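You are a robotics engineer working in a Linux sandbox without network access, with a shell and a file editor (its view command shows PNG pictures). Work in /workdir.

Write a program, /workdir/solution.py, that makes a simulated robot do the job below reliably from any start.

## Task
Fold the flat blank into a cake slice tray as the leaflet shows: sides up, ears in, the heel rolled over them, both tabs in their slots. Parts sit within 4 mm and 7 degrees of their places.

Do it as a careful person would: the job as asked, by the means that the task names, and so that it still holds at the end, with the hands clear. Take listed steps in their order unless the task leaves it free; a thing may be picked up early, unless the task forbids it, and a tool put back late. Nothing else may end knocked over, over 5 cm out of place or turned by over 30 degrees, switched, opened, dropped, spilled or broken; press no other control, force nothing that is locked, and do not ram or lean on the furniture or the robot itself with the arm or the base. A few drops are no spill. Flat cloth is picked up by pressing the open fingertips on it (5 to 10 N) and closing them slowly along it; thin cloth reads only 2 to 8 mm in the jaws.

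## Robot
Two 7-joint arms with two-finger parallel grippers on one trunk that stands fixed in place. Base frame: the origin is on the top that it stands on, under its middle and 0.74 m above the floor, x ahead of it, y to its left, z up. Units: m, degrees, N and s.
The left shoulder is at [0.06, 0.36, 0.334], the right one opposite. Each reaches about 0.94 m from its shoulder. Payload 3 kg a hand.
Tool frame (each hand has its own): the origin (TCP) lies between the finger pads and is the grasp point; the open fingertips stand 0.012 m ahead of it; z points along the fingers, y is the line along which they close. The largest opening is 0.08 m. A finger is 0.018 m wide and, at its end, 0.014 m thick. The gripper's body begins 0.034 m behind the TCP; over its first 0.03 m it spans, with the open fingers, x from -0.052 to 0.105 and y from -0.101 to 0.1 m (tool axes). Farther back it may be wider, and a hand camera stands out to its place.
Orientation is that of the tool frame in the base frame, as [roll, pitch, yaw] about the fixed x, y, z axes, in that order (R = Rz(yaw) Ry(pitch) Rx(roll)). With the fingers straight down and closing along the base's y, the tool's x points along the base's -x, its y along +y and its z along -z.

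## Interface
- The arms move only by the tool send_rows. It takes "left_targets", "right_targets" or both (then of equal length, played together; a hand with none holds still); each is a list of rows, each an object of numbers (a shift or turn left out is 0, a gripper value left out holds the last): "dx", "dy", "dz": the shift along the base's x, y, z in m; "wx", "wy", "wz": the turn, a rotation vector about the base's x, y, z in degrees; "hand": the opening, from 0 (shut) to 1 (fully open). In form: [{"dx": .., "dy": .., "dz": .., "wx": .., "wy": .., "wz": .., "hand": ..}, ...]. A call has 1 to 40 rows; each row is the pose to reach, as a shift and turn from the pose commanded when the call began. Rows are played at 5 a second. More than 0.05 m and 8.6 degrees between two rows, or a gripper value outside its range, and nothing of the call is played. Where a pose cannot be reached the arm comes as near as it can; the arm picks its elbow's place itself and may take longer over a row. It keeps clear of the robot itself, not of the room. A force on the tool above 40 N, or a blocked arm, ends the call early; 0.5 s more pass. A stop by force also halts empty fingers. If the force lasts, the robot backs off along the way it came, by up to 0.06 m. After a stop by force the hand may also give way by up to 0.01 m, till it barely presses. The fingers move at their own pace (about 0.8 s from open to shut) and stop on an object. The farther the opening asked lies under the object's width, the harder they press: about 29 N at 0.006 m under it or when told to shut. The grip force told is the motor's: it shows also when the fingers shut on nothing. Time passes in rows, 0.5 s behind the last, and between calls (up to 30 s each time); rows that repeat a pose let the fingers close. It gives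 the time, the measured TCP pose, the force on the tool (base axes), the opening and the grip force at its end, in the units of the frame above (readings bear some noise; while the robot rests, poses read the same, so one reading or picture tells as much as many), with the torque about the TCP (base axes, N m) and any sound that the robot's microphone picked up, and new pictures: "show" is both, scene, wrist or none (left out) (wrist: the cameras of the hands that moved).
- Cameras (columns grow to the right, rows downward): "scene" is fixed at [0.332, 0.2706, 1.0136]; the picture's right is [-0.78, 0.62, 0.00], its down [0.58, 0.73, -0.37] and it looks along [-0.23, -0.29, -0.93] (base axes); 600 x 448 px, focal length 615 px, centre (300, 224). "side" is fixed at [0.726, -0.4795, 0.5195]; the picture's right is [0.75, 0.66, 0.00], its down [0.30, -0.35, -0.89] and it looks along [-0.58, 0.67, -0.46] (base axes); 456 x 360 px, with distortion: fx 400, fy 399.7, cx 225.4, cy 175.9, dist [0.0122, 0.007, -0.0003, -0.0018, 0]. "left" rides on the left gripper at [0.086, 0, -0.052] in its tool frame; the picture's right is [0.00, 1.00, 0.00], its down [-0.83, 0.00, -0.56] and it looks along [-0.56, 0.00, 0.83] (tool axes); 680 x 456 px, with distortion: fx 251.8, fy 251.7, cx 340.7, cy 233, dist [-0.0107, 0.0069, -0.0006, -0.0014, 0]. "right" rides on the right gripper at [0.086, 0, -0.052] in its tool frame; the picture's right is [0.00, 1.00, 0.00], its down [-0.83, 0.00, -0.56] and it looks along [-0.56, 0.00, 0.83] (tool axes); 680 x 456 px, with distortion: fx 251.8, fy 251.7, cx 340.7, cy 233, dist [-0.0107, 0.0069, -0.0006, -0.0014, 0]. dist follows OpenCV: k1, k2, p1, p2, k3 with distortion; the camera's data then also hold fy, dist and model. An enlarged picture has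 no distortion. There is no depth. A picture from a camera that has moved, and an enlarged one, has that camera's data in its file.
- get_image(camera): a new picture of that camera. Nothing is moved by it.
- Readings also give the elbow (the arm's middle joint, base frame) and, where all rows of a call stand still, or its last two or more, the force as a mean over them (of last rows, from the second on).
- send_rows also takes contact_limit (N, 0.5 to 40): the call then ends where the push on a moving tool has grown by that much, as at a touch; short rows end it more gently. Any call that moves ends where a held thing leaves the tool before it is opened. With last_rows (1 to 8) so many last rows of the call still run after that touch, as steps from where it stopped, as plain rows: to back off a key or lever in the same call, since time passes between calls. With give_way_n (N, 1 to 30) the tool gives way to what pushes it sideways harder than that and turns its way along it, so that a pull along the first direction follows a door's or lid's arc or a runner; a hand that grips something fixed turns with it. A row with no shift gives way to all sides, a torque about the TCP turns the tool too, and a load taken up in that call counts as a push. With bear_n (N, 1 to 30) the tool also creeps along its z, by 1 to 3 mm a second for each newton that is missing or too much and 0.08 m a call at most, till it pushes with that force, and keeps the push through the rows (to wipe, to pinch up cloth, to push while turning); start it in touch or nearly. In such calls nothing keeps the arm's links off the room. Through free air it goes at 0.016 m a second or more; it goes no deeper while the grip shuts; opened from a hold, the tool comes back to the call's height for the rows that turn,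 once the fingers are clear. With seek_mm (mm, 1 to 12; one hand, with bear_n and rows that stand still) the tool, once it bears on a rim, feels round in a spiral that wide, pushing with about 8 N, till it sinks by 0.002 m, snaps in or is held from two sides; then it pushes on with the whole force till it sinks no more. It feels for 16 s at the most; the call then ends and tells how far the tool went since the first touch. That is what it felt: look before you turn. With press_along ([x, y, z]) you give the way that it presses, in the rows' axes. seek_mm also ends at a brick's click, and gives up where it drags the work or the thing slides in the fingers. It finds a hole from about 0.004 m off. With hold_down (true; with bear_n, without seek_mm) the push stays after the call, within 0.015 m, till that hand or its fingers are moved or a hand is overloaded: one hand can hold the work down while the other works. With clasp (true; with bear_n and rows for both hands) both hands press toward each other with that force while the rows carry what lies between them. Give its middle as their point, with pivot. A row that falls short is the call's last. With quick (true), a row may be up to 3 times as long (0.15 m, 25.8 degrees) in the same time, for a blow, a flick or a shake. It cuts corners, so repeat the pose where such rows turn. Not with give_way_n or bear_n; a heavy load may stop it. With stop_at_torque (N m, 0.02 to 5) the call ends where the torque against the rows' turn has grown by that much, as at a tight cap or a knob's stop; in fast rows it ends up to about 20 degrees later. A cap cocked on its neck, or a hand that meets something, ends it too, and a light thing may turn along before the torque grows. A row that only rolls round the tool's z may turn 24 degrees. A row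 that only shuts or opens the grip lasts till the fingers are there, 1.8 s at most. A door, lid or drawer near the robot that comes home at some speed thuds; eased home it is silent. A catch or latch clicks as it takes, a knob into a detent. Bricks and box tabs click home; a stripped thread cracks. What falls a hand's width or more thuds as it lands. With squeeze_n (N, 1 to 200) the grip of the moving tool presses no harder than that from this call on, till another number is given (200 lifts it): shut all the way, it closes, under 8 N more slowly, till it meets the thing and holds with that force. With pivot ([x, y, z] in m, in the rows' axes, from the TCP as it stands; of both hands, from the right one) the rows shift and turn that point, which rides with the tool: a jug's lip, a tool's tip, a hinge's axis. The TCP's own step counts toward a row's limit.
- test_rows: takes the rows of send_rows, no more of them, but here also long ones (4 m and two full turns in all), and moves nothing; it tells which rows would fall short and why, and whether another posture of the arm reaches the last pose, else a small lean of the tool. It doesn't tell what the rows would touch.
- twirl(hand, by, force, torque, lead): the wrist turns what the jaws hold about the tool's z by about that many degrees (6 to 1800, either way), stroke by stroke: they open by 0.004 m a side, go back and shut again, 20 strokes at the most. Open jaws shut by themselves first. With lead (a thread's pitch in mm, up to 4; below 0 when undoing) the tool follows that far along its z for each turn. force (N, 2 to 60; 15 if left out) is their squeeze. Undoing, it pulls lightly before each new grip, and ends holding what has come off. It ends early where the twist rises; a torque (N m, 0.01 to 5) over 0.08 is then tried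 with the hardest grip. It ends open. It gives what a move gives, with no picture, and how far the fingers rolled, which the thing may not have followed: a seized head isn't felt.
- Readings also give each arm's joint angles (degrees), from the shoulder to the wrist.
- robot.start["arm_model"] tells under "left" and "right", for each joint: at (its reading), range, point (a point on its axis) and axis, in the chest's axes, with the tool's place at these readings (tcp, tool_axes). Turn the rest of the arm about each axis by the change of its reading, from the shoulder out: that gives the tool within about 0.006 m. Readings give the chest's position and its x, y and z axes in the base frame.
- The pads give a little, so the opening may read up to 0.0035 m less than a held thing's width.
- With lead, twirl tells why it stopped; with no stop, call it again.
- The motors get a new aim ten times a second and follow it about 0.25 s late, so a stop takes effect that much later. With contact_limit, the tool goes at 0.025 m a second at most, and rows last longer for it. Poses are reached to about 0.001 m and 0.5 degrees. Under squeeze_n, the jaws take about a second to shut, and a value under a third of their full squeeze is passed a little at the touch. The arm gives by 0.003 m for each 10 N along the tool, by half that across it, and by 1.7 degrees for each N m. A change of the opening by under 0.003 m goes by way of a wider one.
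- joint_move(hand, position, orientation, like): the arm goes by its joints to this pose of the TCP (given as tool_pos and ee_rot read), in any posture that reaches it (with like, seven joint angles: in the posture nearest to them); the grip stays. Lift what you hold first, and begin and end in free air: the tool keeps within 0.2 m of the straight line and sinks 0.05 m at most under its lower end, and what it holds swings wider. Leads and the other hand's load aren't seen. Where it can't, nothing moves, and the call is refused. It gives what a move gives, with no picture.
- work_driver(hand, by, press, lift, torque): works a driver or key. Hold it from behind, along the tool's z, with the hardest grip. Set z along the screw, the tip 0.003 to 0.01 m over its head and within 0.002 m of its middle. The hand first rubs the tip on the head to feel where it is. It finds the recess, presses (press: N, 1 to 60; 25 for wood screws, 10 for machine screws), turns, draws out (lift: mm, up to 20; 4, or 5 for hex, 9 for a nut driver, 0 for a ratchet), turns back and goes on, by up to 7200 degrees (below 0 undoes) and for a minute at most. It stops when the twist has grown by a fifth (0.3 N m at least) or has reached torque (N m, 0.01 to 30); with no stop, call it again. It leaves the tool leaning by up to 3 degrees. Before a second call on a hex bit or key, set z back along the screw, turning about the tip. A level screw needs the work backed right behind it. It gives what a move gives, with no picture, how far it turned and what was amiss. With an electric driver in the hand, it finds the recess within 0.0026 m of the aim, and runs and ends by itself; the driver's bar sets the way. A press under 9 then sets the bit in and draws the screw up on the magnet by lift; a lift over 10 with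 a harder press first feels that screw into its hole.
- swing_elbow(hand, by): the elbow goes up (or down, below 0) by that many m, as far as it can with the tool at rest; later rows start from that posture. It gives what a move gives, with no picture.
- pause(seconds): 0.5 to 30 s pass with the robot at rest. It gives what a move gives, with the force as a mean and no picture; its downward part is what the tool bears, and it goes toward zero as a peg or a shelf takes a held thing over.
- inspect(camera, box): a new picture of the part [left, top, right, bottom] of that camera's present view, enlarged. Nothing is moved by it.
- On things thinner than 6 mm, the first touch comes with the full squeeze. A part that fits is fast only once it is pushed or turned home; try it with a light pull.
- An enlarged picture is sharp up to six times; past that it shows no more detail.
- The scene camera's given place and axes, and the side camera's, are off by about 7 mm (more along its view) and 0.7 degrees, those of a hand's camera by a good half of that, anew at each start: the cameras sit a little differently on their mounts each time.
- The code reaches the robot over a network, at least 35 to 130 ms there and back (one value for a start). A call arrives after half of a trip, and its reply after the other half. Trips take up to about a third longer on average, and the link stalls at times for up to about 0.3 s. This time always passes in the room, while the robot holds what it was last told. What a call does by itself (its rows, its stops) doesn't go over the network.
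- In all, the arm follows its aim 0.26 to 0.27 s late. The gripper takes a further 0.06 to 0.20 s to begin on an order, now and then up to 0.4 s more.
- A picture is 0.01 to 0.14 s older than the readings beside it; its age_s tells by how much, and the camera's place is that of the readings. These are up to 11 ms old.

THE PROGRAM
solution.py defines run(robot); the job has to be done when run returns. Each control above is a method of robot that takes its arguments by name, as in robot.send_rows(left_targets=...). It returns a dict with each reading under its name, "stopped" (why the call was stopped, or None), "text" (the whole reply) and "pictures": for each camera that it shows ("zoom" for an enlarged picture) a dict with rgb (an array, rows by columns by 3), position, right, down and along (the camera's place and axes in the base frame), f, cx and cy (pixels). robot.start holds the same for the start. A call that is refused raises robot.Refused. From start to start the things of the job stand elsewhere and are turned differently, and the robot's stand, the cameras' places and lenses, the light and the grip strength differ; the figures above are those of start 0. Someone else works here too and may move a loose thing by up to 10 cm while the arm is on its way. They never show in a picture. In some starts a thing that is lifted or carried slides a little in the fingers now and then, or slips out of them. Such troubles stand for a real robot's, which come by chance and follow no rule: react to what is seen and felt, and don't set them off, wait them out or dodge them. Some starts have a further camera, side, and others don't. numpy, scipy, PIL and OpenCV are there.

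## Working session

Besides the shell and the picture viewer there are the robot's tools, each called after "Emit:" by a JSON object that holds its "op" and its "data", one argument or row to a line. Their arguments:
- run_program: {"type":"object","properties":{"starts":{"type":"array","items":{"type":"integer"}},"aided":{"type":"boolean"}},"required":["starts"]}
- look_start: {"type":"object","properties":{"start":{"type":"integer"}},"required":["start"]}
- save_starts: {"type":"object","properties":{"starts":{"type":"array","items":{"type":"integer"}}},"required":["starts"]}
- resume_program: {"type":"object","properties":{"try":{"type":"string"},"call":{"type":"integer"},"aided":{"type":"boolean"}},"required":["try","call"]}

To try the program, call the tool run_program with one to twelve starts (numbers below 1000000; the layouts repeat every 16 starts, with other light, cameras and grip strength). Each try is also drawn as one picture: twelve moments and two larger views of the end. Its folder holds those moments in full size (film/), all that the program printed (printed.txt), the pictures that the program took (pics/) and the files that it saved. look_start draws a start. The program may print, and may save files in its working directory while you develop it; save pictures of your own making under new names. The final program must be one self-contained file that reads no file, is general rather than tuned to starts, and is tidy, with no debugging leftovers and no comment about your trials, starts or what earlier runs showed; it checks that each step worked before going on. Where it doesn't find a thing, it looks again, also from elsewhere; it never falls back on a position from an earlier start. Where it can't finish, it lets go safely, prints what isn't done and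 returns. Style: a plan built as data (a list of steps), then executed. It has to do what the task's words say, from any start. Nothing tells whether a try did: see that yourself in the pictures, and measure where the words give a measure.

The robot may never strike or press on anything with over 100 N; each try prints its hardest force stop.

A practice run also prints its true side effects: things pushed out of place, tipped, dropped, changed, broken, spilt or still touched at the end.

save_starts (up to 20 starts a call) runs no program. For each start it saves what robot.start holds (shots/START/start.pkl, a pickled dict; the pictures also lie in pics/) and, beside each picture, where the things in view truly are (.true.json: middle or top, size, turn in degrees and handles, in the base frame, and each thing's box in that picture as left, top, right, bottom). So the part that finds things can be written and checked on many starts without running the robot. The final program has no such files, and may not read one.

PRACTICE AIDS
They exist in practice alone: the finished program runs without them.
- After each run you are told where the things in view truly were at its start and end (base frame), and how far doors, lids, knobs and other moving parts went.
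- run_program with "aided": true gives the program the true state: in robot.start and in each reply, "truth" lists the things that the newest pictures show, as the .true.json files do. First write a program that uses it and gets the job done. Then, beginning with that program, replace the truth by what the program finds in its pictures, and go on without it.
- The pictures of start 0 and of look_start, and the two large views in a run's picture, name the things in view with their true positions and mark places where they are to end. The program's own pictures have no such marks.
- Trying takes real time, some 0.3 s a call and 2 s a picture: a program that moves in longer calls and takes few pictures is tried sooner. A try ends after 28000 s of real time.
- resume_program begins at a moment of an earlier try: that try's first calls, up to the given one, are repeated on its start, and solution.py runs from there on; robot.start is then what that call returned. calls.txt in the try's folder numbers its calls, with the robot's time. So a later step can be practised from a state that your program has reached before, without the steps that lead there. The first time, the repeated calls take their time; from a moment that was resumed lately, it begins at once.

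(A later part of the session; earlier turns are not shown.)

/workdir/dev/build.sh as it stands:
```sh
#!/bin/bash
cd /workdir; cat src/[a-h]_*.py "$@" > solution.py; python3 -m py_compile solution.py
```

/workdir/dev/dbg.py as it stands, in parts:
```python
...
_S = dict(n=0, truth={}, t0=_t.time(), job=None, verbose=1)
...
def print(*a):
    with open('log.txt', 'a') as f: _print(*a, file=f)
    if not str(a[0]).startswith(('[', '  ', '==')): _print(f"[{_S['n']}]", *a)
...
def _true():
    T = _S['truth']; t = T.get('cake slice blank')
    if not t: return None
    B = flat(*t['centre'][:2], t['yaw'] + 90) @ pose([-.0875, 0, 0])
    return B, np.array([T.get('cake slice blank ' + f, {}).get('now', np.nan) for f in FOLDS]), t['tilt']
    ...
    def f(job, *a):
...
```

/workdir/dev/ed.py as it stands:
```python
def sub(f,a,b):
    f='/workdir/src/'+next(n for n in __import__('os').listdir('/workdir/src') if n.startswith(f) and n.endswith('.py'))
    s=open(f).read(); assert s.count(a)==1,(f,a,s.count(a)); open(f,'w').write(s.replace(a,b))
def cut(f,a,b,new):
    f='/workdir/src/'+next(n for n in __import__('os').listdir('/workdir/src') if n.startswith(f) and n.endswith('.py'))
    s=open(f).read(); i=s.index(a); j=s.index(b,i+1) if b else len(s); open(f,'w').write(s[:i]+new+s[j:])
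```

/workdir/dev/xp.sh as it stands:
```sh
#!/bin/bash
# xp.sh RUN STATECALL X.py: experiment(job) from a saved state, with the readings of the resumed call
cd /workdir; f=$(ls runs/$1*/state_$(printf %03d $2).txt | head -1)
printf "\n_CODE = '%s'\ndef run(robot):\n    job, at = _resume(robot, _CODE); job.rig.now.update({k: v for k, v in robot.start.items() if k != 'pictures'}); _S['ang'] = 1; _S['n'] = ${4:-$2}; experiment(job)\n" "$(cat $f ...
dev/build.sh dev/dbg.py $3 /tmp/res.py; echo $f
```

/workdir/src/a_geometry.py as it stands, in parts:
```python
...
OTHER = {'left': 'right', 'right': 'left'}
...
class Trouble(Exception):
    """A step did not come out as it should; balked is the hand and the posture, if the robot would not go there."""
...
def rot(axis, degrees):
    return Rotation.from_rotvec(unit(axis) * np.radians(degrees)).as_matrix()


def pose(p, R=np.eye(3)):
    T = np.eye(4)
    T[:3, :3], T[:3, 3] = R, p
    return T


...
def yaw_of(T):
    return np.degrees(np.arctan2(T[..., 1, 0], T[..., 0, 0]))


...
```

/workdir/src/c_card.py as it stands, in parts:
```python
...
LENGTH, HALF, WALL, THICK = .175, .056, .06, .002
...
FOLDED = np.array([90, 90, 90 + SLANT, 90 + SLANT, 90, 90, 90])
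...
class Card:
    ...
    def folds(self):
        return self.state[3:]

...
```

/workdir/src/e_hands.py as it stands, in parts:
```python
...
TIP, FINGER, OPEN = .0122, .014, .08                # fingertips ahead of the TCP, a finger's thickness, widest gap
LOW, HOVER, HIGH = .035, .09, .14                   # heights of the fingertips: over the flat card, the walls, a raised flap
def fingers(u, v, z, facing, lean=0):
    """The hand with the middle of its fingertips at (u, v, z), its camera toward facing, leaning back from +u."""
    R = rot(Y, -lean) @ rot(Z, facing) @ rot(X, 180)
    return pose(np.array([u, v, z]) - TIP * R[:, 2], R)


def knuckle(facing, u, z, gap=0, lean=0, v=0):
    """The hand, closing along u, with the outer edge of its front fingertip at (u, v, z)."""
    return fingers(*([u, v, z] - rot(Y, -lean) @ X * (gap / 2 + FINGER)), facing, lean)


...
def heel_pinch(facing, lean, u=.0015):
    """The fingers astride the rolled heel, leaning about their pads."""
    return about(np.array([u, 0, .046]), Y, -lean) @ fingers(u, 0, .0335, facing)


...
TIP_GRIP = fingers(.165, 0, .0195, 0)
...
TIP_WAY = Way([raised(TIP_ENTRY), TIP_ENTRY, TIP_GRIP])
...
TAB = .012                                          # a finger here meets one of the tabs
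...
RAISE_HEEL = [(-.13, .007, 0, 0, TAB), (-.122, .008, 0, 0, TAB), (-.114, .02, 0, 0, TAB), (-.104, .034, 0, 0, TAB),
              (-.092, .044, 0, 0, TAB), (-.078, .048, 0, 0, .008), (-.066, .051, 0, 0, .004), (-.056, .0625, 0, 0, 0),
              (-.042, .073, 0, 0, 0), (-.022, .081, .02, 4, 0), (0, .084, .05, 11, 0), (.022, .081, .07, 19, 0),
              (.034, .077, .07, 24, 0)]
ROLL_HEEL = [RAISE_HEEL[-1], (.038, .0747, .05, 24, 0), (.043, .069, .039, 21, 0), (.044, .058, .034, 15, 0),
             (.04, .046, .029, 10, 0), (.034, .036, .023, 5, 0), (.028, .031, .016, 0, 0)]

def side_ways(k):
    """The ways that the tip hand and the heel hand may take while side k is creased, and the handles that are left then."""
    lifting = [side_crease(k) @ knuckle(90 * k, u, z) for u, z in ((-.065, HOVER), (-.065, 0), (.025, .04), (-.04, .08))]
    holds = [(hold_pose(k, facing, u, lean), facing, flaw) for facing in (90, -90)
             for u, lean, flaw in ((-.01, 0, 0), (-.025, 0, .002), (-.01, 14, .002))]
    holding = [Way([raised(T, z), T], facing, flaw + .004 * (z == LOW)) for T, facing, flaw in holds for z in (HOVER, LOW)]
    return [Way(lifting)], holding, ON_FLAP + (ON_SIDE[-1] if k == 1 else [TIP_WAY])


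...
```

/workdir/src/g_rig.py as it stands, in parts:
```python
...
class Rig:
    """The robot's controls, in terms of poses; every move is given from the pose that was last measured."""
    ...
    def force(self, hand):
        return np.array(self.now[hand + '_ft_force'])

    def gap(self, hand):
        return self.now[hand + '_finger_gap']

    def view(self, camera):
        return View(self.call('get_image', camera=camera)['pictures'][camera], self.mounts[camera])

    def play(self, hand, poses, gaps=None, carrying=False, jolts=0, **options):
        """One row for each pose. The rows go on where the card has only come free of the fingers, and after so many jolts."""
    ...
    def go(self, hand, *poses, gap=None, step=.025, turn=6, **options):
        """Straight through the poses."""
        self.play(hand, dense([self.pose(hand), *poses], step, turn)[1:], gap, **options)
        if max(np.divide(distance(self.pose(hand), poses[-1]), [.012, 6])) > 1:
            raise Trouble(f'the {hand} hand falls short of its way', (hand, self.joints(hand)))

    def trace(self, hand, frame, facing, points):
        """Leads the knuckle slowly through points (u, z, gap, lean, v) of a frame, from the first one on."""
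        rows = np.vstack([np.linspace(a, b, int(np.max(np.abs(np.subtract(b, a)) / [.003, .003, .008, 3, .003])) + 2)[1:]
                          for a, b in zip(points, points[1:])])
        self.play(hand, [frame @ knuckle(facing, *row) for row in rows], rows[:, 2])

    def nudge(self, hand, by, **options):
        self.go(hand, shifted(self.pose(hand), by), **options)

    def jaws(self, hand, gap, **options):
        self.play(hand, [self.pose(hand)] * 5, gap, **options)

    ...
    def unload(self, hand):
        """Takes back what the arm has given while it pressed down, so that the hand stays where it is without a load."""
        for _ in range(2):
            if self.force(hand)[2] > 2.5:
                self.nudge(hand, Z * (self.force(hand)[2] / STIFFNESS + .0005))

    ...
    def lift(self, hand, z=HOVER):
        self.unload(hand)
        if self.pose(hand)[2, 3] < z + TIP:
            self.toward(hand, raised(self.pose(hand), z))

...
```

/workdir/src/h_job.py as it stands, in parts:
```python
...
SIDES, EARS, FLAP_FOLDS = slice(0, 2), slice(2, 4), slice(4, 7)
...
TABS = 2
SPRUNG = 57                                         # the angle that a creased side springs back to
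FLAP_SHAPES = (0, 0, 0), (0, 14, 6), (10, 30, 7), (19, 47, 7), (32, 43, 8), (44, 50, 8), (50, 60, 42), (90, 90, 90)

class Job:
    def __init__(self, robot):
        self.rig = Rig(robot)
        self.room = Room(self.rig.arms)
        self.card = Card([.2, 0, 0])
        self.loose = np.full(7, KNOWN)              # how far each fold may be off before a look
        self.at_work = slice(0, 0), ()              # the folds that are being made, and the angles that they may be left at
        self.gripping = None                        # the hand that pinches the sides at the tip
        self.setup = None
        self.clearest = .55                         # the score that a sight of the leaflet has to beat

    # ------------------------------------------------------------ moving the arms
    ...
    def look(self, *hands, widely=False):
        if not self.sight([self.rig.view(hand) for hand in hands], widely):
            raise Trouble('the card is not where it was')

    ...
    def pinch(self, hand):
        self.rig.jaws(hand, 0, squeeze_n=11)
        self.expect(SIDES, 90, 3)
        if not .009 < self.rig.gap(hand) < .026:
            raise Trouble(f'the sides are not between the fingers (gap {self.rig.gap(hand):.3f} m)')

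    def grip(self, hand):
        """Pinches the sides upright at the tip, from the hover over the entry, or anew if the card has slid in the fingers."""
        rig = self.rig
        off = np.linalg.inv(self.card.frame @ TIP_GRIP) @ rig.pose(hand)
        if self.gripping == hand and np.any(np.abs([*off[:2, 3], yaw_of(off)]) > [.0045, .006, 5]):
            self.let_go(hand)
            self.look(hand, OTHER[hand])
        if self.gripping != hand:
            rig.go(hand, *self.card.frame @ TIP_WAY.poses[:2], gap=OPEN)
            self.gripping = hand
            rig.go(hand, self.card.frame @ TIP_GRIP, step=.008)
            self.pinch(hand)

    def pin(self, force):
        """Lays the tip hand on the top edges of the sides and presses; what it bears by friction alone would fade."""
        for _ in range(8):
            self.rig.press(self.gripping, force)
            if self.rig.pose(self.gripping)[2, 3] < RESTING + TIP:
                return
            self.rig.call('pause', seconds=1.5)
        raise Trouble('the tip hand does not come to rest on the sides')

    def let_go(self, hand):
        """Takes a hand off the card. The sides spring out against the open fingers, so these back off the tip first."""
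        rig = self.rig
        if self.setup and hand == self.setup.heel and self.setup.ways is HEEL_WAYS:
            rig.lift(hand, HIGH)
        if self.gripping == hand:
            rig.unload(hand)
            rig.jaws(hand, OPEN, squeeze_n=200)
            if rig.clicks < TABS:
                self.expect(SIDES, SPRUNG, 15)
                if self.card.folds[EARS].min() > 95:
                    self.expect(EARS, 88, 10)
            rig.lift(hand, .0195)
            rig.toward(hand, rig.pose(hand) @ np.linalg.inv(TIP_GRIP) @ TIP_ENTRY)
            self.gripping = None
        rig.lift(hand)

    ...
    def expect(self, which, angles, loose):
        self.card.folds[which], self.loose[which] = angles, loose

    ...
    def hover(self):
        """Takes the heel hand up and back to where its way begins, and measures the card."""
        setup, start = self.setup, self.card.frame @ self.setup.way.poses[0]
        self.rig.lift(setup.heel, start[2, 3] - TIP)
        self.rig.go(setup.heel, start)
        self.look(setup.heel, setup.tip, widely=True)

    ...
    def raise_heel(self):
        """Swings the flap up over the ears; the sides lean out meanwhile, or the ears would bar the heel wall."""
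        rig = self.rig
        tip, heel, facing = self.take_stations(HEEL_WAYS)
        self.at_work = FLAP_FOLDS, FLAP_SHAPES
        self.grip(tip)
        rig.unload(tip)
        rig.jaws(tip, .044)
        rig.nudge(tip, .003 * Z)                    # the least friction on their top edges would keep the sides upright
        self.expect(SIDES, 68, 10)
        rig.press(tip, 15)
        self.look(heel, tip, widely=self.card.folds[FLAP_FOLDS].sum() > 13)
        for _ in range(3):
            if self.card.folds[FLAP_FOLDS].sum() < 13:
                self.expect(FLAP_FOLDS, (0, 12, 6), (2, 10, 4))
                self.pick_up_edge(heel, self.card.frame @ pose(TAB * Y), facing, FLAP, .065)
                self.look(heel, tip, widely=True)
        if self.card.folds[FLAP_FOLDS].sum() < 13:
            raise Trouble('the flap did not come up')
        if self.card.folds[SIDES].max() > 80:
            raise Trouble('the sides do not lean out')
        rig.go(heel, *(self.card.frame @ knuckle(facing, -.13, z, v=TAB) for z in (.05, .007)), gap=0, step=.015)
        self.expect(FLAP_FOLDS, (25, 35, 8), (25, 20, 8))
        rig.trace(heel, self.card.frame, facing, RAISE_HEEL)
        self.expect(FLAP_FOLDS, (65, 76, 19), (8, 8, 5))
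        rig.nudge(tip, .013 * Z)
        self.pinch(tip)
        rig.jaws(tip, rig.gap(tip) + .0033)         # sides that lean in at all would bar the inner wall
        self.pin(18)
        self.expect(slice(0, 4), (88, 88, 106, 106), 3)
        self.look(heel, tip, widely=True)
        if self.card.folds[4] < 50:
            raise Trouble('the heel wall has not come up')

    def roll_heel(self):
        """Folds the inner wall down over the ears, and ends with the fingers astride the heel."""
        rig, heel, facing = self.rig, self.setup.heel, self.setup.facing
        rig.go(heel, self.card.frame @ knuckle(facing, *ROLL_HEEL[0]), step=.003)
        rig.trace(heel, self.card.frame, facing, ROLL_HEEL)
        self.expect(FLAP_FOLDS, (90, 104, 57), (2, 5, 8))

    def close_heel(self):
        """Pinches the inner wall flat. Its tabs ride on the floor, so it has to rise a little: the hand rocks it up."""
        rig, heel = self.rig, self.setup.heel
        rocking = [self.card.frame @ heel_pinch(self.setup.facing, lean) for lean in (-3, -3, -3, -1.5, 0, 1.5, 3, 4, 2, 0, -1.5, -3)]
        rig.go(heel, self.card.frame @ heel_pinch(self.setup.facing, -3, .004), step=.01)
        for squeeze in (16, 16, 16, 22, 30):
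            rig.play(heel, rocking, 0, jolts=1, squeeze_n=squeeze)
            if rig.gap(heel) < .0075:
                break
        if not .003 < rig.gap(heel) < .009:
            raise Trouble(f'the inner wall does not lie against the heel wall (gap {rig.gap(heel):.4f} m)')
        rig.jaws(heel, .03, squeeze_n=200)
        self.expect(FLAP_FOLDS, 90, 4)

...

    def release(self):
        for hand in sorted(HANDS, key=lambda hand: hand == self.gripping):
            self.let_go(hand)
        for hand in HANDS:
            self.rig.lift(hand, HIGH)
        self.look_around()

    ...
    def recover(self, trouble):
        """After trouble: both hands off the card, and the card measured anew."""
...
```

```bash
cd /workdir; cat > /tmp/e1.py <<'EOF'
import sys; sys.path.insert(0,'dev')
from ed import *
cut('h', '    def close_heel(self):', '    def release(self):', '''    def push_down(self, **options):
        """Pushes the heel hand down, a little at a time, till the tabs have clicked home or it bears enough."""
        rig, heel = self.rig, self.setup.heel
        for _ in range(11):
            if rig.clicks < TABS and rig.force(heel)[2] < 21:
                rig.nudge(heel, -.0012 * Z, jolts=1, **options)
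        rig.unload(heel)

    def set_tabs(self):
        """Pinches the inner wall flat and pushes it down till both tabs click.

        On their way in the tabs ride on the floor, so the wall has to rise a little: the hand rocks it up.
        """
        rig, heel, facing = self.rig, self.setup.heel, self.setup.facing
        rocking = [self.card.frame @ heel_pinch(facing, lean) for lean in (-3, -3, -3, -1.5, 0, 1.5, 3, 4, 2, 0, -1.5, -3)]
        rig.go(heel, self.card.frame @ heel_pinch(facing, -3, .004), step=.01)
        for squeeze in (16, 16, 16, 22, 22, 30):
            if rig.clicks < TABS:
                rig.play(heel, rocking, 0, jolts=1, squeeze_n=squeeze)
                if .003 < rig.gap(heel) < .0075:
                    self.push_down(squeeze_n=.75 * min(squeeze, 22))
        if not .003 < rig.gap(heel) < .009:
            raise Trouble(f'the inner wall does not lie against the heel wall (gap {rig.gap(heel):.4f} m)')
        rig.jaws(heel, .03, squeeze_n=200)
        self.expect(FLAP_FOLDS, 90, 4)
        if rig.clicks < TABS:
            rig.lift(heel, .075)
            rig.go(heel, *(self.card.frame @ fingers(.0025, 0, WALL + z, facing) for z in (.012, .006)), gap=0)
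            self.push_down()
        if rig.clicks < TABS:
            raise Trouble('the tabs do not click')
        self.expect(slice(0, 7), FOLDED, 4)

''')
sub('h', '''            rig.lift(hand, HIGH)
        if self.gripping == hand:''', '''            if rig.gap(hand) < .015 and rig.pose(hand)[2, 3] < WALL + TIP:
                rig.jaws(hand, .03, squeeze_n=200)
            rig.lift(hand, HIGH)
            if rig.clicks < TABS and self.card.folds[4] > SPRUNG:
                self.expect(FLAP_FOLDS, .6 * self.card.folds[FLAP_FOLDS] - 7, 12)
        if self.gripping == hand:''')
cut('h', '    def grip(self, hand):', '    def pin(self', '''    def enter(self, hand):
        """Takes the open fingers astride the tip, from the hover over the entry, or anew if the card has slid in them."""
        rig = self.rig
        off = np.linalg.inv(self.card.frame @ TIP_GRIP) @ rig.pose(hand)
        if self.gripping == hand and np.any(np.abs([*off[:2, 3], yaw_of(off)]) > [.0045, .006, 5]):
            self.let_go(hand)
            self.look(hand, OTHER[hand])
        if self.gripping == hand:
            return False
        rig.go(hand, *self.card.frame @ TIP_WAY.poses[:2], gap=OPEN)
        self.gripping = hand
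        rig.go(hand, self.card.frame @ TIP_GRIP, step=.008)
        return True

    def grip(self, hand):
        """Pinches the sides upright at the tip."""
        if self.enter(hand):
            self.pinch(hand)

''')
sub('h', '''        self.at_work = FLAP_FOLDS, FLAP_SHAPES
        self.grip(tip)
        rig.unload(tip)
''', '''        self.at_work = FLAP_FOLDS, FLAP_SHAPES
        if self.enter(tip) and self.card.folds[4] < 8:
            self.pinch(tip)
        rig.unload(tip)
''')
cut('h', '''        rig.go(heel, *(self.card.frame @ knuckle(facing, -.13, z, v=TAB)''', '''        rig.nudge(tip, .013 * Z)''', '''        angle, curl = self.card.folds[4], self.card.folds[5:].sum()
        if curl < CURLED:
            raising, self.rolling = RAISE_HEEL, ROLL_HEEL
            rig.go(heel, *(self.card.frame @ knuckle(facing, -.13, z, v=TAB) for z in (.05, .007)), gap=0, step=.015)
        else:
            raising, self.rolling = catch_heel(angle), ROLL_CURLED
            rig.go(heel, self.card.frame @ knuckle(facing, *raising[0]), gap=OPEN, step=.015)
        self.expect(FLAP_FOLDS, np.maximum(self.card.folds[FLAP_FOLDS], (25, 35, 8)), (25, 20, 8))
        rig.trace(heel, self.card.frame, facing, raising)
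        self.expect(FLAP_FOLDS, np.maximum(self.card.folds[FLAP_FOLDS], (65, 76 * (curl < CURLED), 19)), (8, 8, 5))
''')
sub('h', '''        rig.go(heel, self.card.frame @ knuckle(facing, *ROLL_HEEL[0]), step=.003)
        rig.trace(heel, self.card.frame, facing, ROLL_HEEL)''', '''        rig.go(heel, self.card.frame @ knuckle(facing, *self.rolling[0]), step=.003)
        rig.trace(heel, self.card.frame, facing, self.rolling)''')
sub('h', '''        self.setup = None
        self.clearest''', '''        self.setup = None
        self.rolling = ROLL_HEEL                    # the way on from where the heel wall has been raised
        self.clearest''')
sub('h', '''FLAP_SHAPES = (0, 0, 0), (0, 14, 6), (10, 30, 7), (19, 47, 7), (32, 43, 8), (44, 50, 8), (50, 60, 42), (90, 90, 90)''',
'''CURLED = 70                                         # a flap that is bent more than this slips from under the knuckle
FLAP_SHAPES = ((0, 0, 0), (0, 14, 6), (10, 30, 7), (19, 47, 7), (32, 43, 8), (44, 50, 8), (48, 60, 25), (44, 50, 58),
               (18, 55, 40), (90, 90, 90))''')
sub('e', '''def side_ways(k):''', '''def behind_heel(angle, below=.012, off=0, gap=OPEN):
    """The knuckle of a hand whose rear fingertip lies behind the top of the heel wall, so far below it and off it."""
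    u, _, z = rot(Y, angle) @ X * -WALL + rot(Y, -24) @ [gap + FINGER - .002 - off, 0, -below]
    return u, z, gap, 24, 0


def catch_heel(angle):
    """Takes a curled flap between the open fingers; the rear one raises the heel wall from that angle."""
    reaching = [behind_heel(angle, below, off) for below, off in ((-.06, .02), (-.005, .02), (.012, .01))]
    return reaching + [behind_heel(a) for a in np.linspace(angle, 65, 5)]


ROLL_CURLED = [behind_heel(65), behind_heel(76, .01), behind_heel(87, .007), behind_heel(87, .007, gap=.045), *ROLL_HEEL[2:]]


def side_ways(k):''')
EOF
python3 /tmp/e1.py
cat > dev/x5.py <<'EOF'
def see(job, tag):
    job.rig.view('scene'); B, f, tilt = _true(); E = np.linalg.inv(job.card.frame) @ B
    print(f'see {tag}:', f.round(1), 'heel', (E[:2, 3] * 1000).round(1), f'yaw {yaw_of(E):.0f} tilt {tilt} clicks {job.rig.clicks}', 'believed', job.card.folds.round())
_trace = Rig.trace
def _dtrace(self, hand, frame, facing, points):
    for a, b in zip(points, points[1:]):
        _trace(self, hand, frame, facing, [a, b]); see(_S['job'], f'at {np.round(b, 3)}')
def experiment(job):
    rig, heel, facing = job.rig, job.setup.heel, job.setup.facing; _S['ang'] = 0
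    see(job, 'rolled')
    if PINCH:
        rig.go(heel, job.card.frame @ heel_pinch(facing, -3, .004), step=.01)
        rig.jaws(heel, PINCH, squeeze_n=16); see(job, 'pinched')
    setup = job.setup
    job.recover(Trouble('test')); see(job, 'recovered')
    if QUICK: job.setup = setup; job.hover()
    if STEPS: Rig.trace = _dtrace
    for step in (Job.raise_heel, Job.roll_heel, Job.set_tabs, Job.release, Job.verify):
        step(job); see(job, step.__name__)
PINCH, QUICK, STEPS = 0, 0, 1
EOF
dev/xp.sh 075_start127 256 dev/x5.py 257
```

```text
runs/075_start127/state_256.txt
```

Emit:
{"op": "resume_program", "data": {
  "try": "075_start127",
  "call": 256,
  "aided": true
}}

```text
start 127: the program ran to its end; ended at 668 s after 91 calls; force stops 0; side effects: none; picture: runs/078_start127/film.png
truly, at the start (base frame, m): cake slice blank middle [0.191, 0.053, 0.001], turned -26.0 degrees; letter k block middle [0.23, 0.48, 0.012], turned 98.0 degrees
truly, at the end (base frame, m): cake slice blank middle [0.26, -0.203, 0.001], turned -158.0 degrees; cake slice blank wall top middle [0.229, -0.124, 0.061], turned to 87.2 degrees (shut 90.0, open 0.0); cake slice blank inner wall middle [0.23, -0.126, 0.033], turned to 92.6 degrees (shut 90.0, open 0.0); cake slice blank heel wall middle [0.228, -0.121, 0.031], turned to 90.3 degrees (shut 90.0, open 0.0); cake slice blank right ear middle [0.197, -0.136, 0.031], turned to 106.9 degrees (shut 107.0, open 0.0); cake slice blank left ear middle [0.261, -0.111, 0.031], turned to 106.9 degrees (shut 107.0, open 0.0); cake slice blank right side middle [0.233, -0.215, 0.031], turned to 87.5 degrees (shut 90.0, open 0.0); cake slice blank left side middle [0.289, -0.193, 0.031],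 turned to 87.5 degrees (shut 90.0, open 0.0); leaflet middle [-0.172, 0.027, 0.133], turned 87.0 degrees
truly, parts that move: cake slice blank inner wall turns from 90 (shut) to 0 (open) degrees: 60.3 at the start, 31.8 to 107.2 on the way, 92.6 at the end; cake slice blank heel wall turns from 90 (shut) to 0 (open) degrees: 90.2 at the start, 48.1 to 91.1 on the way, 90.3 at the end; cake slice blank wall top turns from 90 (shut) to 0 (open) degrees: 102.3 at the start, 58.3 to 102.3 on the way, 87.2 at the end; cake slice blank left ear turns from 107 (shut) to 0 (open) degrees: 107 at the start, 87.5 to 122.4 on the way, 106.9 at the end; cake slice blank right side turns from 90 (shut) to 0 (open) degrees: 87 at the start, 58.8 to 91.3 on the way, 87.5 at the end; cake slice blank left side turns from 90 (shut) to 0 (open) degrees: 88.8 at the start, 58.4 to 90.4 on the way, 87.5 at the end; cake slice blank right ear turns from 107 (shut) to 0 (open) degrees: 86.9 at the start, 86.8 to 122.4 on the way, 106.9 at the end
  0.079  0.08  24.     0.   ]: [66.  65.7 89.1 88.9 58.7 58.7 31.9] heel [ 1.1 -2.1] yaw 0 tilt 0 clicks 0 believed [66. 65. 85. 87. 48. 54. 33.]
[300] see at [ 0.064  0.081  0.08  24.     0.   ]: [66.  65.7 91.8 91.7 63.3 58.7 31.9] heel [ 1.1 -2.1] yaw 0 tilt 0 clicks 0 believed [66. 65. 85. 87. 48. 54. 33.]
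[309] see raise_heel: [ 87.2  88.  103.5 104.   58.1  58.7  31.9] heel [ 0.8 -1.2] yaw -0 tilt 0 clicks 0 believed [ 87.  89. 106. 106.  58.  58.  33.]
[312] see at [ 0.074  0.087  0.08  24.     0.   ]: [ 87.3  87.9 105.5 105.7  76.2  58.6  31.8] heel [ 0.8 -1.2] yaw -0 tilt 0 clicks 0 believed [ 87.  89. 106. 106.  58.  58.  33.]
[314] see at [ 0.084  0.091  0.08  24.     0.   ]: [ 87.3  87.9 106.7 106.7  87.6  58.5  31.8] heel [ 0.8 -1.2] yaw -0 tilt 0 clicks 0 believed [ 87.  89. 106. 106.  58.  58.  33.]
[316] see at [ 0.052  0.077  0.045 24.     0.   ]: [ 87.3  87.9 106.7 106.8  88.   58.3  31.8] heel [ 0.8 -1.2] yaw -0 tilt 0 clicks 0 believed [ 87.  89. 106. 106.  58.  58.  33.]
[318] see at [ 0.043  0.069  0.039 21.     0.   ]: [ 87.3  87.9 106.2 106.3  83.   64.9  33. ] heel [ 0.8 -1.2] yaw -0 tilt 0 clicks 0 believed [ 87.  89. 106. 106.  58.  58.  33.]
[320] see at [ 0.044  0.058  0.034 15.     0.   ]: [ 87.3  87.9 106.6 106.7  87.1  73.   37.4] heel [ 0.8 -1.2] yaw -0 tilt 0 clicks 0 believed [ 87.  89. 106. 106.  58.  58.  33.]
[322] see at [ 0.04   0.046  0.029 10.     0.   ]: [ 87.3  87.9 106.7 106.8  88.1  85.   45.6] heel [ 0.8 -1.2] yaw -0 tilt 0 clicks 0 believed [ 87.  89. 106. 106.  58.  58.  33.]
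[324] see at [0.034 0.036 0.023 5.    0.   ]: [ 87.3  87.9 106.9 106.9  89.8  94.6  58.4] heel [ 0.8 -1.2] yaw -0 tilt 0 clicks 0 believed [ 87.  89. 106. 106.  58.  58.  33.]
[326] see at [0.028 0.031 0.016 0.    0.   ]: [ 87.3  87.9 106.9 106.9  90.1 101.5  61.5] heel [ 0.8 -1.2] yaw -0 tilt 0 clicks 0 believed [ 87.  89. 106. 106.  58.  58.  33.]
[327] see roll_heel: [ 87.3  87.9 106.9 106.9  90.1 101.5  61.5] heel [ 0.8 -1.2] yaw -0 tilt 0 clicks 0 believed [ 87.  89. 106. 106.  90. 104.  57.]
[338] see set_tabs: [ 87.5  87.5 106.9 106.9  90.3  87.3  92.7] heel [-1.4 -1.4] yaw -0 tilt 0 clicks 2 believed [ 90.  90. 108. 108.  90.  90.  90.]
[347] see release: [ 87.5  87.5 106.9 106.9  90.3  87.2  92.6] heel [-0.4 -0.9] yaw -0 tilt 0 clicks 2 believed [ 87.  88. 108. 108.  88.  90.  90.]
[348] see verify: [ 87.5  87.5 106.9 106.9  90.3  87.2  92.6] heel [-0.4 -0.9] yaw -0 tilt 0 clicks 2 believed [ 87.  88. 108. 108.  88.  90.  90.]
```

```bash
cd /workdir; cut -c1-190 runs/078_start127/log.txt | awk '!/ fit /||!s[$1]++' | grep -v join | head -130
```

```text
see rolled: [ 88.8  87.1 107.    nan  90.2 102.3  60.4] heel [1.  0.5] yaw -1 tilt 0 clicks 0 believed [ 88.  88. 106. 106.  90. 104.  57.]
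  [259] send l n5 p 6.2 1.0 139.2 F 0.3 0.2 0.4 g 16.0/0
  [260] send r n1 p 172.1 -2.4 16.9 F -0.2 0.3 0.8 g 16.0/1
  [261] send r n5 p 171.8 -2.4 16.9 F -0.5 0.1 0.8 g 80.0/0
  [262] send r n2 p 206.8 -3.5 16.1 F 0.4 0.1 0.1 g 80.0/0
  [263] send r n3 p 207.2 -2.3 90.8 F -0.4 0.5 0.1 g 80.0/0
[265] fit 0.2256 -0.1196 -68.6 moved [-1.958 0.563] -0.5 folds [59 57 86 87 48 58 32] agree 1.70 141 stray 0.00 doubt 0.3 0.2 0.1 | err -0.7 0.8 0.4 true [58 59 88 87 50 59 32]
see recovered: [58.4 58.8 87.7 86.9 49.5 58.7 32. ] heel [ 0.7 -0.2] yaw -0 tilt 0 clicks 0 believed [59. 57. 86. 87. 48. 58. 32.]
[268] leaflet [-0.081  0.023] 179 score 0.69
[268] setup heel of 1: ease 10 merit 1 [ 0.226 -0.12 ] -69 tip right 90 way 0 [[75, 15, -73, 156, -143, -24, 36], [-22, 52, 89, 145, -66, 59, -42]] t 33
[268] setup heel of 30133: ease 10 merit 1 [ 0.226 -0.12 ] -69 tip right 90 way 0 [[75, 15, -73, 156, -143, -24, 36], [-22, 52, 89, 145, -66, 59, -42]] t 45
[268] setup heel of 1: ease 10 merit 1 [ 0.226 -0.12 ] -69 tip right 90 way 0 [[75, 15, -73, 156, -143, -24, 36], [-22, 52, 89, 145, -66, 59, -42]] t 45
[272] fit 0.2264 -0.1196 -68.9 moved [0.301 0.746] -0.2 folds [59 57 85 87 49 56 31] agree 1.23 113 stray 0.00 doubt 0.3 0.3 0.1 | err -0.4 1.1 0.1 true [58 59 88 87 50 59 32]
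  [273] send r n4 p 200.9 -1.4 18.0 F 0.5 -0.7 0.1 g 80.0/0
  [274] send r n5 p 163.8 0.2 20.4 F -0.3 0.2 -0.2 g 80.0/0
  [275] send r n5 p 164.1 0.2 20.5 F 1.3 -0.1 -0.5 g 44.3/0
  [276] send r n1 p 164.3 1.5 24.1 F 0.2 -0.3 -0.6 g 44.3/0
  [277] send r n1 p 164.6 1.5 20.8 F -0.6 1.0 -0.3 g 44.3/0
  [278] send r n1 p 164.4 1.2 17.9 F 0.0 0.1 -0.6 g 44.3/0
  [279] send r n1 p 165.0 1.1 14.5 F 1.0 -1.1 -0.5 g 44.3/0
  [280] send r n1 p 164.8 1.3 12.3 F 0.3 0.1 0.0 g 44.3/1
  [281] send r n1 p 163.5 1.3 9.5 F -0.5 0.5 3.8 g 44.3/0
  [282] send r n1 p 163.5 1.2 9.2 F 3.2 -2.1 11.9 g 44.3/0
  [283] send r n1 p 163.5 1.2 9.2 F -1.3 0.9 17.8 g 44.3/1
[285] fit 0.2258 -0.1150 -68.4 moved [-4.48 1.028] 0.5 folds [66 65 85 87 48 54 33] agree 0.58 73 stray 0.00 doubt 0.3 0.4 0.2 | err -0.2 1.2 -0.4 true [66 66 88 87 48 59 32]
  [286] send l n5 p -48.3 -1.2 107.6 F 0.3 -0.4 0.2 g 80.0/0
  [287] send l n17 p -25.0 1.3 56.7 F 0.9 0.8 3.4 g 80.0/0
see at [ 0.024  0.079  0.08  24.     0.   ]: [66.3 65.7 87.5 87.7 48.1 69.8 37.7] heel [ 0.2 -1.7] yaw 0 tilt 0 clicks 0 believed [66. 65. 85. 87. 48. 54. 33.]
  [289] send l n6 p -8.2 0.8 50.2 F 4.2 3.4 12.9 g 80.0/0
see at [ 0.04   0.067  0.08  24.     0.   ]: [ 66.1  65.6 109.7 109.7  61.7  65.7  43. ] heel [ 0.2 -1.7] yaw 0 tilt 0 clicks 0 believed [66. 65. 85. 87. 48. 54. 33.]
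  [291] send l n4 p -0.3 0.6 47.2 F 4.0 4.4 8.2 g 80.0/1
see at [ 0.049  0.071  0.08  24.     0.   ]: [ 66.   65.7 122.4 122.4  69.3  61.6  47. ] heel [ 0.2 -1.7] yaw 0 tilt 0 clicks 0 believed [66. 65. 85. 87. 48. 54. 33.]
  [293] send l n2 p 0.6 -2.3 48.6 F -0.9 0.7 1.7 g 80.0/0
see at [ 0.052  0.074  0.08  24.     0.   ]: [ 66.   65.7 120.7 120.7  69.4  65.4  42.1] heel [-0.1 -2.7] yaw 0 tilt 0 clicks 0 believed [66. 65. 85. 87. 48. 54. 33.]
  [295] send l n2 p 6.8 0.3 54.9 F 0.3 -0.0 -0.2 g 80.0/0
see at [ 0.056  0.077  0.08  24.     0.   ]: [66.  65.7 87.8 87.1 55.  58.8 31.9] heel [ 1.1 -2.1] yaw 0 tilt 0 clicks 0 believed [66. 65. 85. 87. 48. 54. 33.]
  [297] send l n2 p 10.4 -0.8 57.1 F -0.2 0.9 0.3 g 80.0/0
see at [ 0.06   0.079  0.08  24.     0.   ]: [66.  65.7 89.1 88.9 58.7 58.7 31.9] heel [ 1.1 -2.1] yaw 0 tilt 0 clicks 0 believed [66. 65. 85. 87. 48. 54. 33.]
  [299] send l n2 p 14.8 1.1 58.2 F -0.3 0.1 1.6 g 80.0/0
see at [ 0.064  0.081  0.08  24.     0.   ]: [66.  65.7 91.8 91.7 63.3 58.7 31.9] heel [ 1.1 -2.1] yaw 0 tilt 0 clicks 0 believed [66. 65. 85. 87. 48. 54. 33.]
  [301] send r n1 p 168.6 -1.2 17.9 F 0.1 -0.1 0.6 g 43.7/1
  [302] send r n5 p 168.5 -1.0 17.8 F 0.1 0.3 1.0 g 18.1/9
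  [303] send r n5 p 168.6 -0.9 17.7 F -0.7 0.2 -0.5 g 21.1/1
  [304] send r n1 p 169.5 -0.9 14.8 F -0.1 -0.6 0.4 g 21.2/1
  [305] send r n1 p 169.2 -1.1 14.4 F 0.7 1.9 10.9 g 21.1/0
  [306] send r n1 p 169.2 -1.2 14.3 F 1.8 2.0 22.9 g 21.2/1
[308] fit 0.2270 -0.1207 -68.0 moved [ 5.721 -0.909] 0.4 folds [ 87 89 106 106 58 58 33] agree 0.60 79 stray 0.00 doubt 0.2 0.5 0.1 | err -0.8 1.3 0.0 true [ 87 88 104 104 58 59 32]
see raise_heel: [ 87.2  88.  103.5 104.   58.1  58.7  31.9] heel [ 0.8 -1.2] yaw -0 tilt 0 clicks 0 believed [ 87.  89. 106. 106.  58.  58.  33.]
  [310] send l n2 p 14.1 -0.8 59.6 F 0.1 0.3 0.3 g 80.0/0
  [311] send l n4 p 24.6 0.4 64.2 F -1.1 -0.6 -0.8 g 80.0/0
see at [ 0.074  0.087  0.08  24.     0.   ]: [ 87.3  87.9 105.5 105.7  76.2  58.6  31.8] heel [ 0.8 -1.2] yaw -0 tilt 0 clicks 0 believed [ 87.  89. 106. 106.  58.  58.  33.]
  [313] send l n4 p 34.2 0.3 68.3 F -1.0 1.5 -1.4 g 80.0/0
see at [ 0.084  0.091  0.08  24.     0.   ]: [ 87.3  87.9 106.7 106.7  87.6  58.5  31.8] heel [ 0.8 -1.2] yaw -0 tilt 0 clicks 0 believed [ 87.  89. 106. 106.  58.  58.  33.]
  [315] send l n11 p 18.4 -0.2 62.7 F -1.2 -0.5 -0.3 g 44.8/0
see at [ 0.052  0.077  0.045 24.     0.   ]: [ 87.3  87.9 106.7 106.8  88.   58.3  31.8] heel [ 0.8 -1.2] yaw -0 tilt 0 clicks 0 believed [ 87.  89. 106. 106.  58.  58.  33.]
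  [317] send l n3 p 11.9 0.5 56.6 F -0.5 -0.2 0.6 g 39.0/0
see at [ 0.043  0.069  0.039 21.     0.   ]: [ 87.3  87.9 106.2 106.3  83.   64.9  33. ] heel [ 0.8 -1.2] yaw -0 tilt 0 clicks 0 believed [ 87.  89. 106. 106.  58.  58.  33.]
  [319] send l n4 p 14.1 -0.1 50.2 F -0.1 0.3 -0.3 g 34.5/1
see at [ 0.044  0.058  0.034 15.     0.   ]: [ 87.3  87.9 106.6 106.7  87.1  73.   37.4] heel [ 0.8 -1.2] yaw -0 tilt 0 clicks 0 believed [ 87.  89. 106. 106.  58.  58.  33.]
  [321] send l n5 p 12.7 0.1 41.4 F 0.6 0.3 0.9 g 29.4/0
see at [ 0.04   0.046  0.029 10.     0.   ]: [ 87.3  87.9 106.7 106.8  88.1  85.   45.6] heel [ 0.8 -1.2] yaw -0 tilt 0 clicks 0 believed [ 87.  89. 106. 106.  58.  58.  33.]
  [323] send l n4 p 7.9 -0.1 33.9 F 1.3 -0.6 0.4 g 23.1/0
see at [0.034 0.036 0.023 5.    0.   ]: [ 87.3  87.9 106.9 106.9  89.8  94.6  58.4] heel [ 0.8 -1.2] yaw -0 tilt 0 clicks 0 believed [ 87.  89. 106. 106.  58.  58.  33.]
  [325] send l n3 p 6.3 -0.1 31.9 F 2.6 0.1 3.6 g 16.4/1
see at [0.028 0.031 0.016 0.    0.   ]: [ 87.3  87.9 106.9 106.9  90.1 101.5  61.5] heel [ 0.8 -1.2] yaw -0 tilt 0 clicks 0 believed [ 87.  89. 106. 106.  58.  58.  33.]
see roll_heel: [ 87.3  87.9 106.9 106.9  90.1 101.5  61.5] heel [ 0.8 -1.2] yaw -0 tilt 0 clicks 0 believed [ 87.  89. 106. 106.  90. 104.  57.]
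  [328] send l n1 p 4.6 0.0 32.3 F 10.2 -1.3 -2.0 g 17.7/5
  [329] send l n12 p 0.3 -0.0 33.2 F 1.0 -0.5 0.8 g 7.2/14
  [330] send l n1 p 0.3 0.0 32.8 F 0.4 -0.4 2.3 g 6.9/13
  [331] send l n1 p 0.5 0.1 32.8 F 2.4 -0.2 4.3 g 6.9/13
  [332] send l n1 p 0.5 0.0 32.7 F 1.0 2.7 6.5 g 6.9/12
  [333] send l n1 p 0.4 -0.5 32.5 F 0.6 -0.4 9.7 g 6.9/13
  [334] send l n1 p 0.8 -0.5 32.0 F 1.1 2.6 11.8 g 6.9/13
  [335] send l n1 p 0.6 -0.2 31.7 F 1.9 1.2 13.7 g 6.5/13 TEXT ['heard: click, click']
  [336] send l n1 p 0.5 -0.3 31.7 F 3.0 0.1 2.3 g 6.5/13
  [337] send l n5 p -0.5 -0.2 30.6 F -0.3 -0.5 -0.3 g 29.6/0
see set_tabs: [ 87.5  87.5 106.9 106.9  90.3  87.3  92.7] heel [-1.4 -1.4] yaw -0 tilt 0 clicks 2 believed [ 90.  90. 108. 108.  90.  90.  90.]
  [339] send l n5 p -1.4 0.2 141.3 F 0.8 0.3 0.1 g 29.6/0
  [340] send r n1 p 163.7 -0.7 17.1 F 0.8 0.1 -0.2 g 21.1/1
  [341] send r n5 p 163.5 -0.5 17.1 F 0.3 -0.7 0.4 g 80.0/0
  [342] send r n2 p 198.5 -2.3 17.5 F -0.3 1.1 0.2 g 80.0/0
  [343] send r n3 p 199.9 -2.3 89.3 F -0.4 -0.1 -0.4 g 80.0/0
  [344] send r n2 p 198.9 -2.6 115.0 F -0.3 0.8 0.4 g 80.0/0
[346] fit 0.2282 -0.1219 -67.8 moved [1.569 0.612] 0.1 folds [ 87 88 108 108 88 90 90] agree 1.28 118 stray 0.00 doubt 0.3 0.6 0.1 | err 0.4 1.2 0.2 true [ 88 88 107 107 90 87 93]
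see release: [ 87.5  87.5 106.9 106.9  90.3  87.2  92.6] heel [-0.4 -0.9] yaw -0 tilt 0 clicks 2 believed [ 87.  88. 108. 108.  88.  90.  90.]
see verify: [ 87.5  87.5 106.9 106.9  90.3  87.2  92.6] heel [-0.4 -0.9] yaw -0 tilt 0 clicks 2 believed [ 87.  88. 108. 108.  88.  90.  90.]
```

```bash
cd /workdir; cat > /tmp/e1.py <<'EOF'
import sys; sys.path.insert(0,'dev')
from ed import *
sub('e', '''    reaching = [behind_heel(angle, below, off) for below, off in ((-.06, .02), (-.005, .02), (.012, .01))]
    return reaching + [behind_heel(a) for a in np.linspace(angle, 65, 5)]
''', '''    return [behind_heel(angle, -.05, .009), behind_heel(angle, off=.008), *(behind_heel(a) for a in np.linspace(angle, 65, 5))]
''')
EOF
python3 /tmp/e1.py; sed -i 's/^PINCH, QUICK, STEPS = .*/PINCH, QUICK, STEPS = .002, 0, 1/' dev/x5.py;  dev/xp.sh 075_start127 256 dev/x5.py 256
```

```text
runs/075_start127/state_256.txt
```

Emit:
{"op": "resume_program", "data": {
  "try": "075_start127",
  "call": 256,
  "aided": true
}}

```text
start 127: the program ran to its end; ended at 673 s after 95 calls; force stops 0; side effects: none; picture: runs/079_start127/film.png
truly, at the start (base frame, m): cake slice blank middle [0.191, 0.053, 0.001], turned -26.0 degrees; letter k block middle [0.23, 0.48, 0.012], turned 98.0 degrees
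truly, at the end (base frame, m): cake slice blank middle [0.258, -0.203, 0.001], turned -158.0 degrees; cake slice blank wall top middle [0.227, -0.125, 0.061], turned to 87.4 degrees (shut 90.0, open 0.0); cake slice blank inner wall middle [0.228, -0.127, 0.033], turned to 92.6 degrees (shut 90.0, open 0.0); cake slice blank heel wall middle [0.226, -0.122, 0.031], turned to 90.3 degrees (shut 90.0, open 0.0); cake slice blank left ear middle [0.259, -0.112, 0.031], turned to 106.9 degrees (shut 107.0, open 0.0); cake slice blank right ear middle [0.195, -0.137, 0.031], turned to 106.9 degrees (shut 107.0, open 0.0); cake slice blank right side middle [0.231, -0.216, 0.031], turned to 87.5 degrees (shut 90.0, open 0.0); cake slice blank left side middle [0.287, -0.194, 0.031], turned to 87.4 degrees (shut 90.0, open 0.0); leaflet middle [-0.172, 0.027, 0.133], turned 87.0 degrees
truly, parts that move: cake slice blank inner wall turns from 90 (shut) to 0 (open) degrees: 60.3 at the start, 38.9 to 102.5 on the way, 92.6 at the end; cake slice blank heel wall turns from 90 (shut) to 0 (open) degrees: 90.2 at the start, 49.7 to 90.8 on the way, 90.3 at the end; cake slice blank wall top turns from 90 (shut) to 0 (open) degrees: 102.3 at the start, 58.5 to 102.3 on the way, 87.4 at the end; cake slice blank left ear turns from 107 (shut) to 0 (open) degrees: 107 at the start, 87.5 to 107 on the way, 106.9 at the end; cake slice blank right side turns from 90 (shut) to 0 (open) degrees: 87 at the start, 58.8 to 91.2 on the way, 87.5 at the end; cake slice blank left side turns from 90 (shut) to 0 (open) degrees: 88.8 at the start, 58.4 to 90.5 on the way, 87.4 at the end; cake slice blank right ear turns from 107 (shut) to 0 (open) degrees: 86.9 at the start, 86.8 to 107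 on the way, 106.9 at the end
0.06   0.079  0.08  24.     0.   ]: [66.4 65.9 90.1 89.8 59.9 58.7 39. ] heel [0.5 0.2] yaw -0 tilt 0 clicks 0 believed [67. 64. 85. 86. 49. 57. 37.]
[300] see at [ 0.064  0.081  0.08  24.     0.   ]: [66.4 65.9 92.2 91.9 63.4 58.7 39. ] heel [0.5 0.2] yaw -0 tilt 0 clicks 0 believed [67. 64. 85. 86. 49. 57. 37.]
[309] see raise_heel: [ 87.1  88.  103.6 104.1  59.4  58.7  39. ] heel [0.7 0.2] yaw -1 tilt 0 clicks 0 believed [ 87.  88. 106. 106.  60.  60.  38.]
[312] see at [ 0.074  0.087  0.08  24.     0.   ]: [ 87.1  87.9 105.5 105.7  75.9  58.7  39. ] heel [ 1.6 -0.1] yaw -1 tilt 0 clicks 0 believed [ 87.  88. 106. 106.  60.  60.  38.]
[314] see at [ 0.084  0.091  0.08  24.     0.   ]: [ 87.1  87.9 106.6 106.7  87.1  58.6  39. ] heel [ 1.6 -0.1] yaw -1 tilt 0 clicks 0 believed [ 87.  88. 106. 106.  60.  60.  38.]
[316] see at [ 0.052  0.077  0.045 24.     0.   ]: [ 87.1  87.9 106.6 106.7  87.4  58.5  38.9] heel [ 1.6 -0.1] yaw -1 tilt 0 clicks 0 believed [ 87.  88. 106. 106.  60.  60.  38.]
[318] see at [ 0.043  0.069  0.039 21.     0.   ]: [ 87.1  87.9 105.9 106.   80.1  60.6  39.2] heel [ 1.6 -0.1] yaw -1 tilt 0 clicks 0 believed [ 87.  88. 106. 106.  60.  60.  38.]
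[320] see at [ 0.044  0.058  0.034 15.     0.   ]: [ 87.1  87.9 106.6 106.7  87.4  68.1  44.3] heel [ 1.6 -0.1] yaw -1 tilt 0 clicks 0 believed [ 87.  88. 106. 106.  60.  60.  38.]
[322] see at [ 0.04   0.046  0.029 10.     0.   ]: [ 87.2  87.8 106.6 106.7  87.5  73.   61.2] heel [ 1.6 -0.1] yaw -1 tilt 0 clicks 0 believed [ 87.  88. 106. 106.  60.  60.  38.]
[324] see at [0.034 0.036 0.023 5.    0.   ]: [ 87.2  87.8 106.8 106.9  89.5  86.6  68. ] heel [ 1.6 -0.1] yaw -1 tilt 0 clicks 0 believed [ 87.  88. 106. 106.  60.  60.  38.]
[326] see at [0.028 0.031 0.016 0.    0.   ]: [ 87.2  87.8 106.9 106.9  90.   92.7  73.2] heel [ 1.6 -0.1] yaw -1 tilt 0 clicks 0 believed [ 87.  88. 106. 106.  60.  60.  38.]
[327] see roll_heel: [ 87.2  87.8 106.9 106.9  90.   92.7  73.2] heel [ 1.6 -0.1] yaw -1 tilt 0 clicks 0 believed [ 87.  88. 106. 106.  90. 104.  57.]
[341] see set_tabs: [ 87.4  87.5 106.9 106.9  90.3  87.5  92.6] heel [ 0.3 -2.2] yaw 0 tilt 0 clicks 2 believed [ 90.  90. 108. 108.  90.  90.  90.]
[350] see release: [ 87.4  87.5 106.9 106.9  90.3  87.4  92.6] heel [-0.9 -0.6] yaw -0 tilt 0 clicks 2 believed [ 87.  88. 108. 108.  88.  90.  90.]
[351] see verify: [ 87.4  87.5 106.9 106.9  90.3  87.4  92.6] heel [-0.9 -0.6] yaw -0 tilt 0 clicks 2 believed [ 87.  88. 108. 108.  88.  90.  90.]
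```

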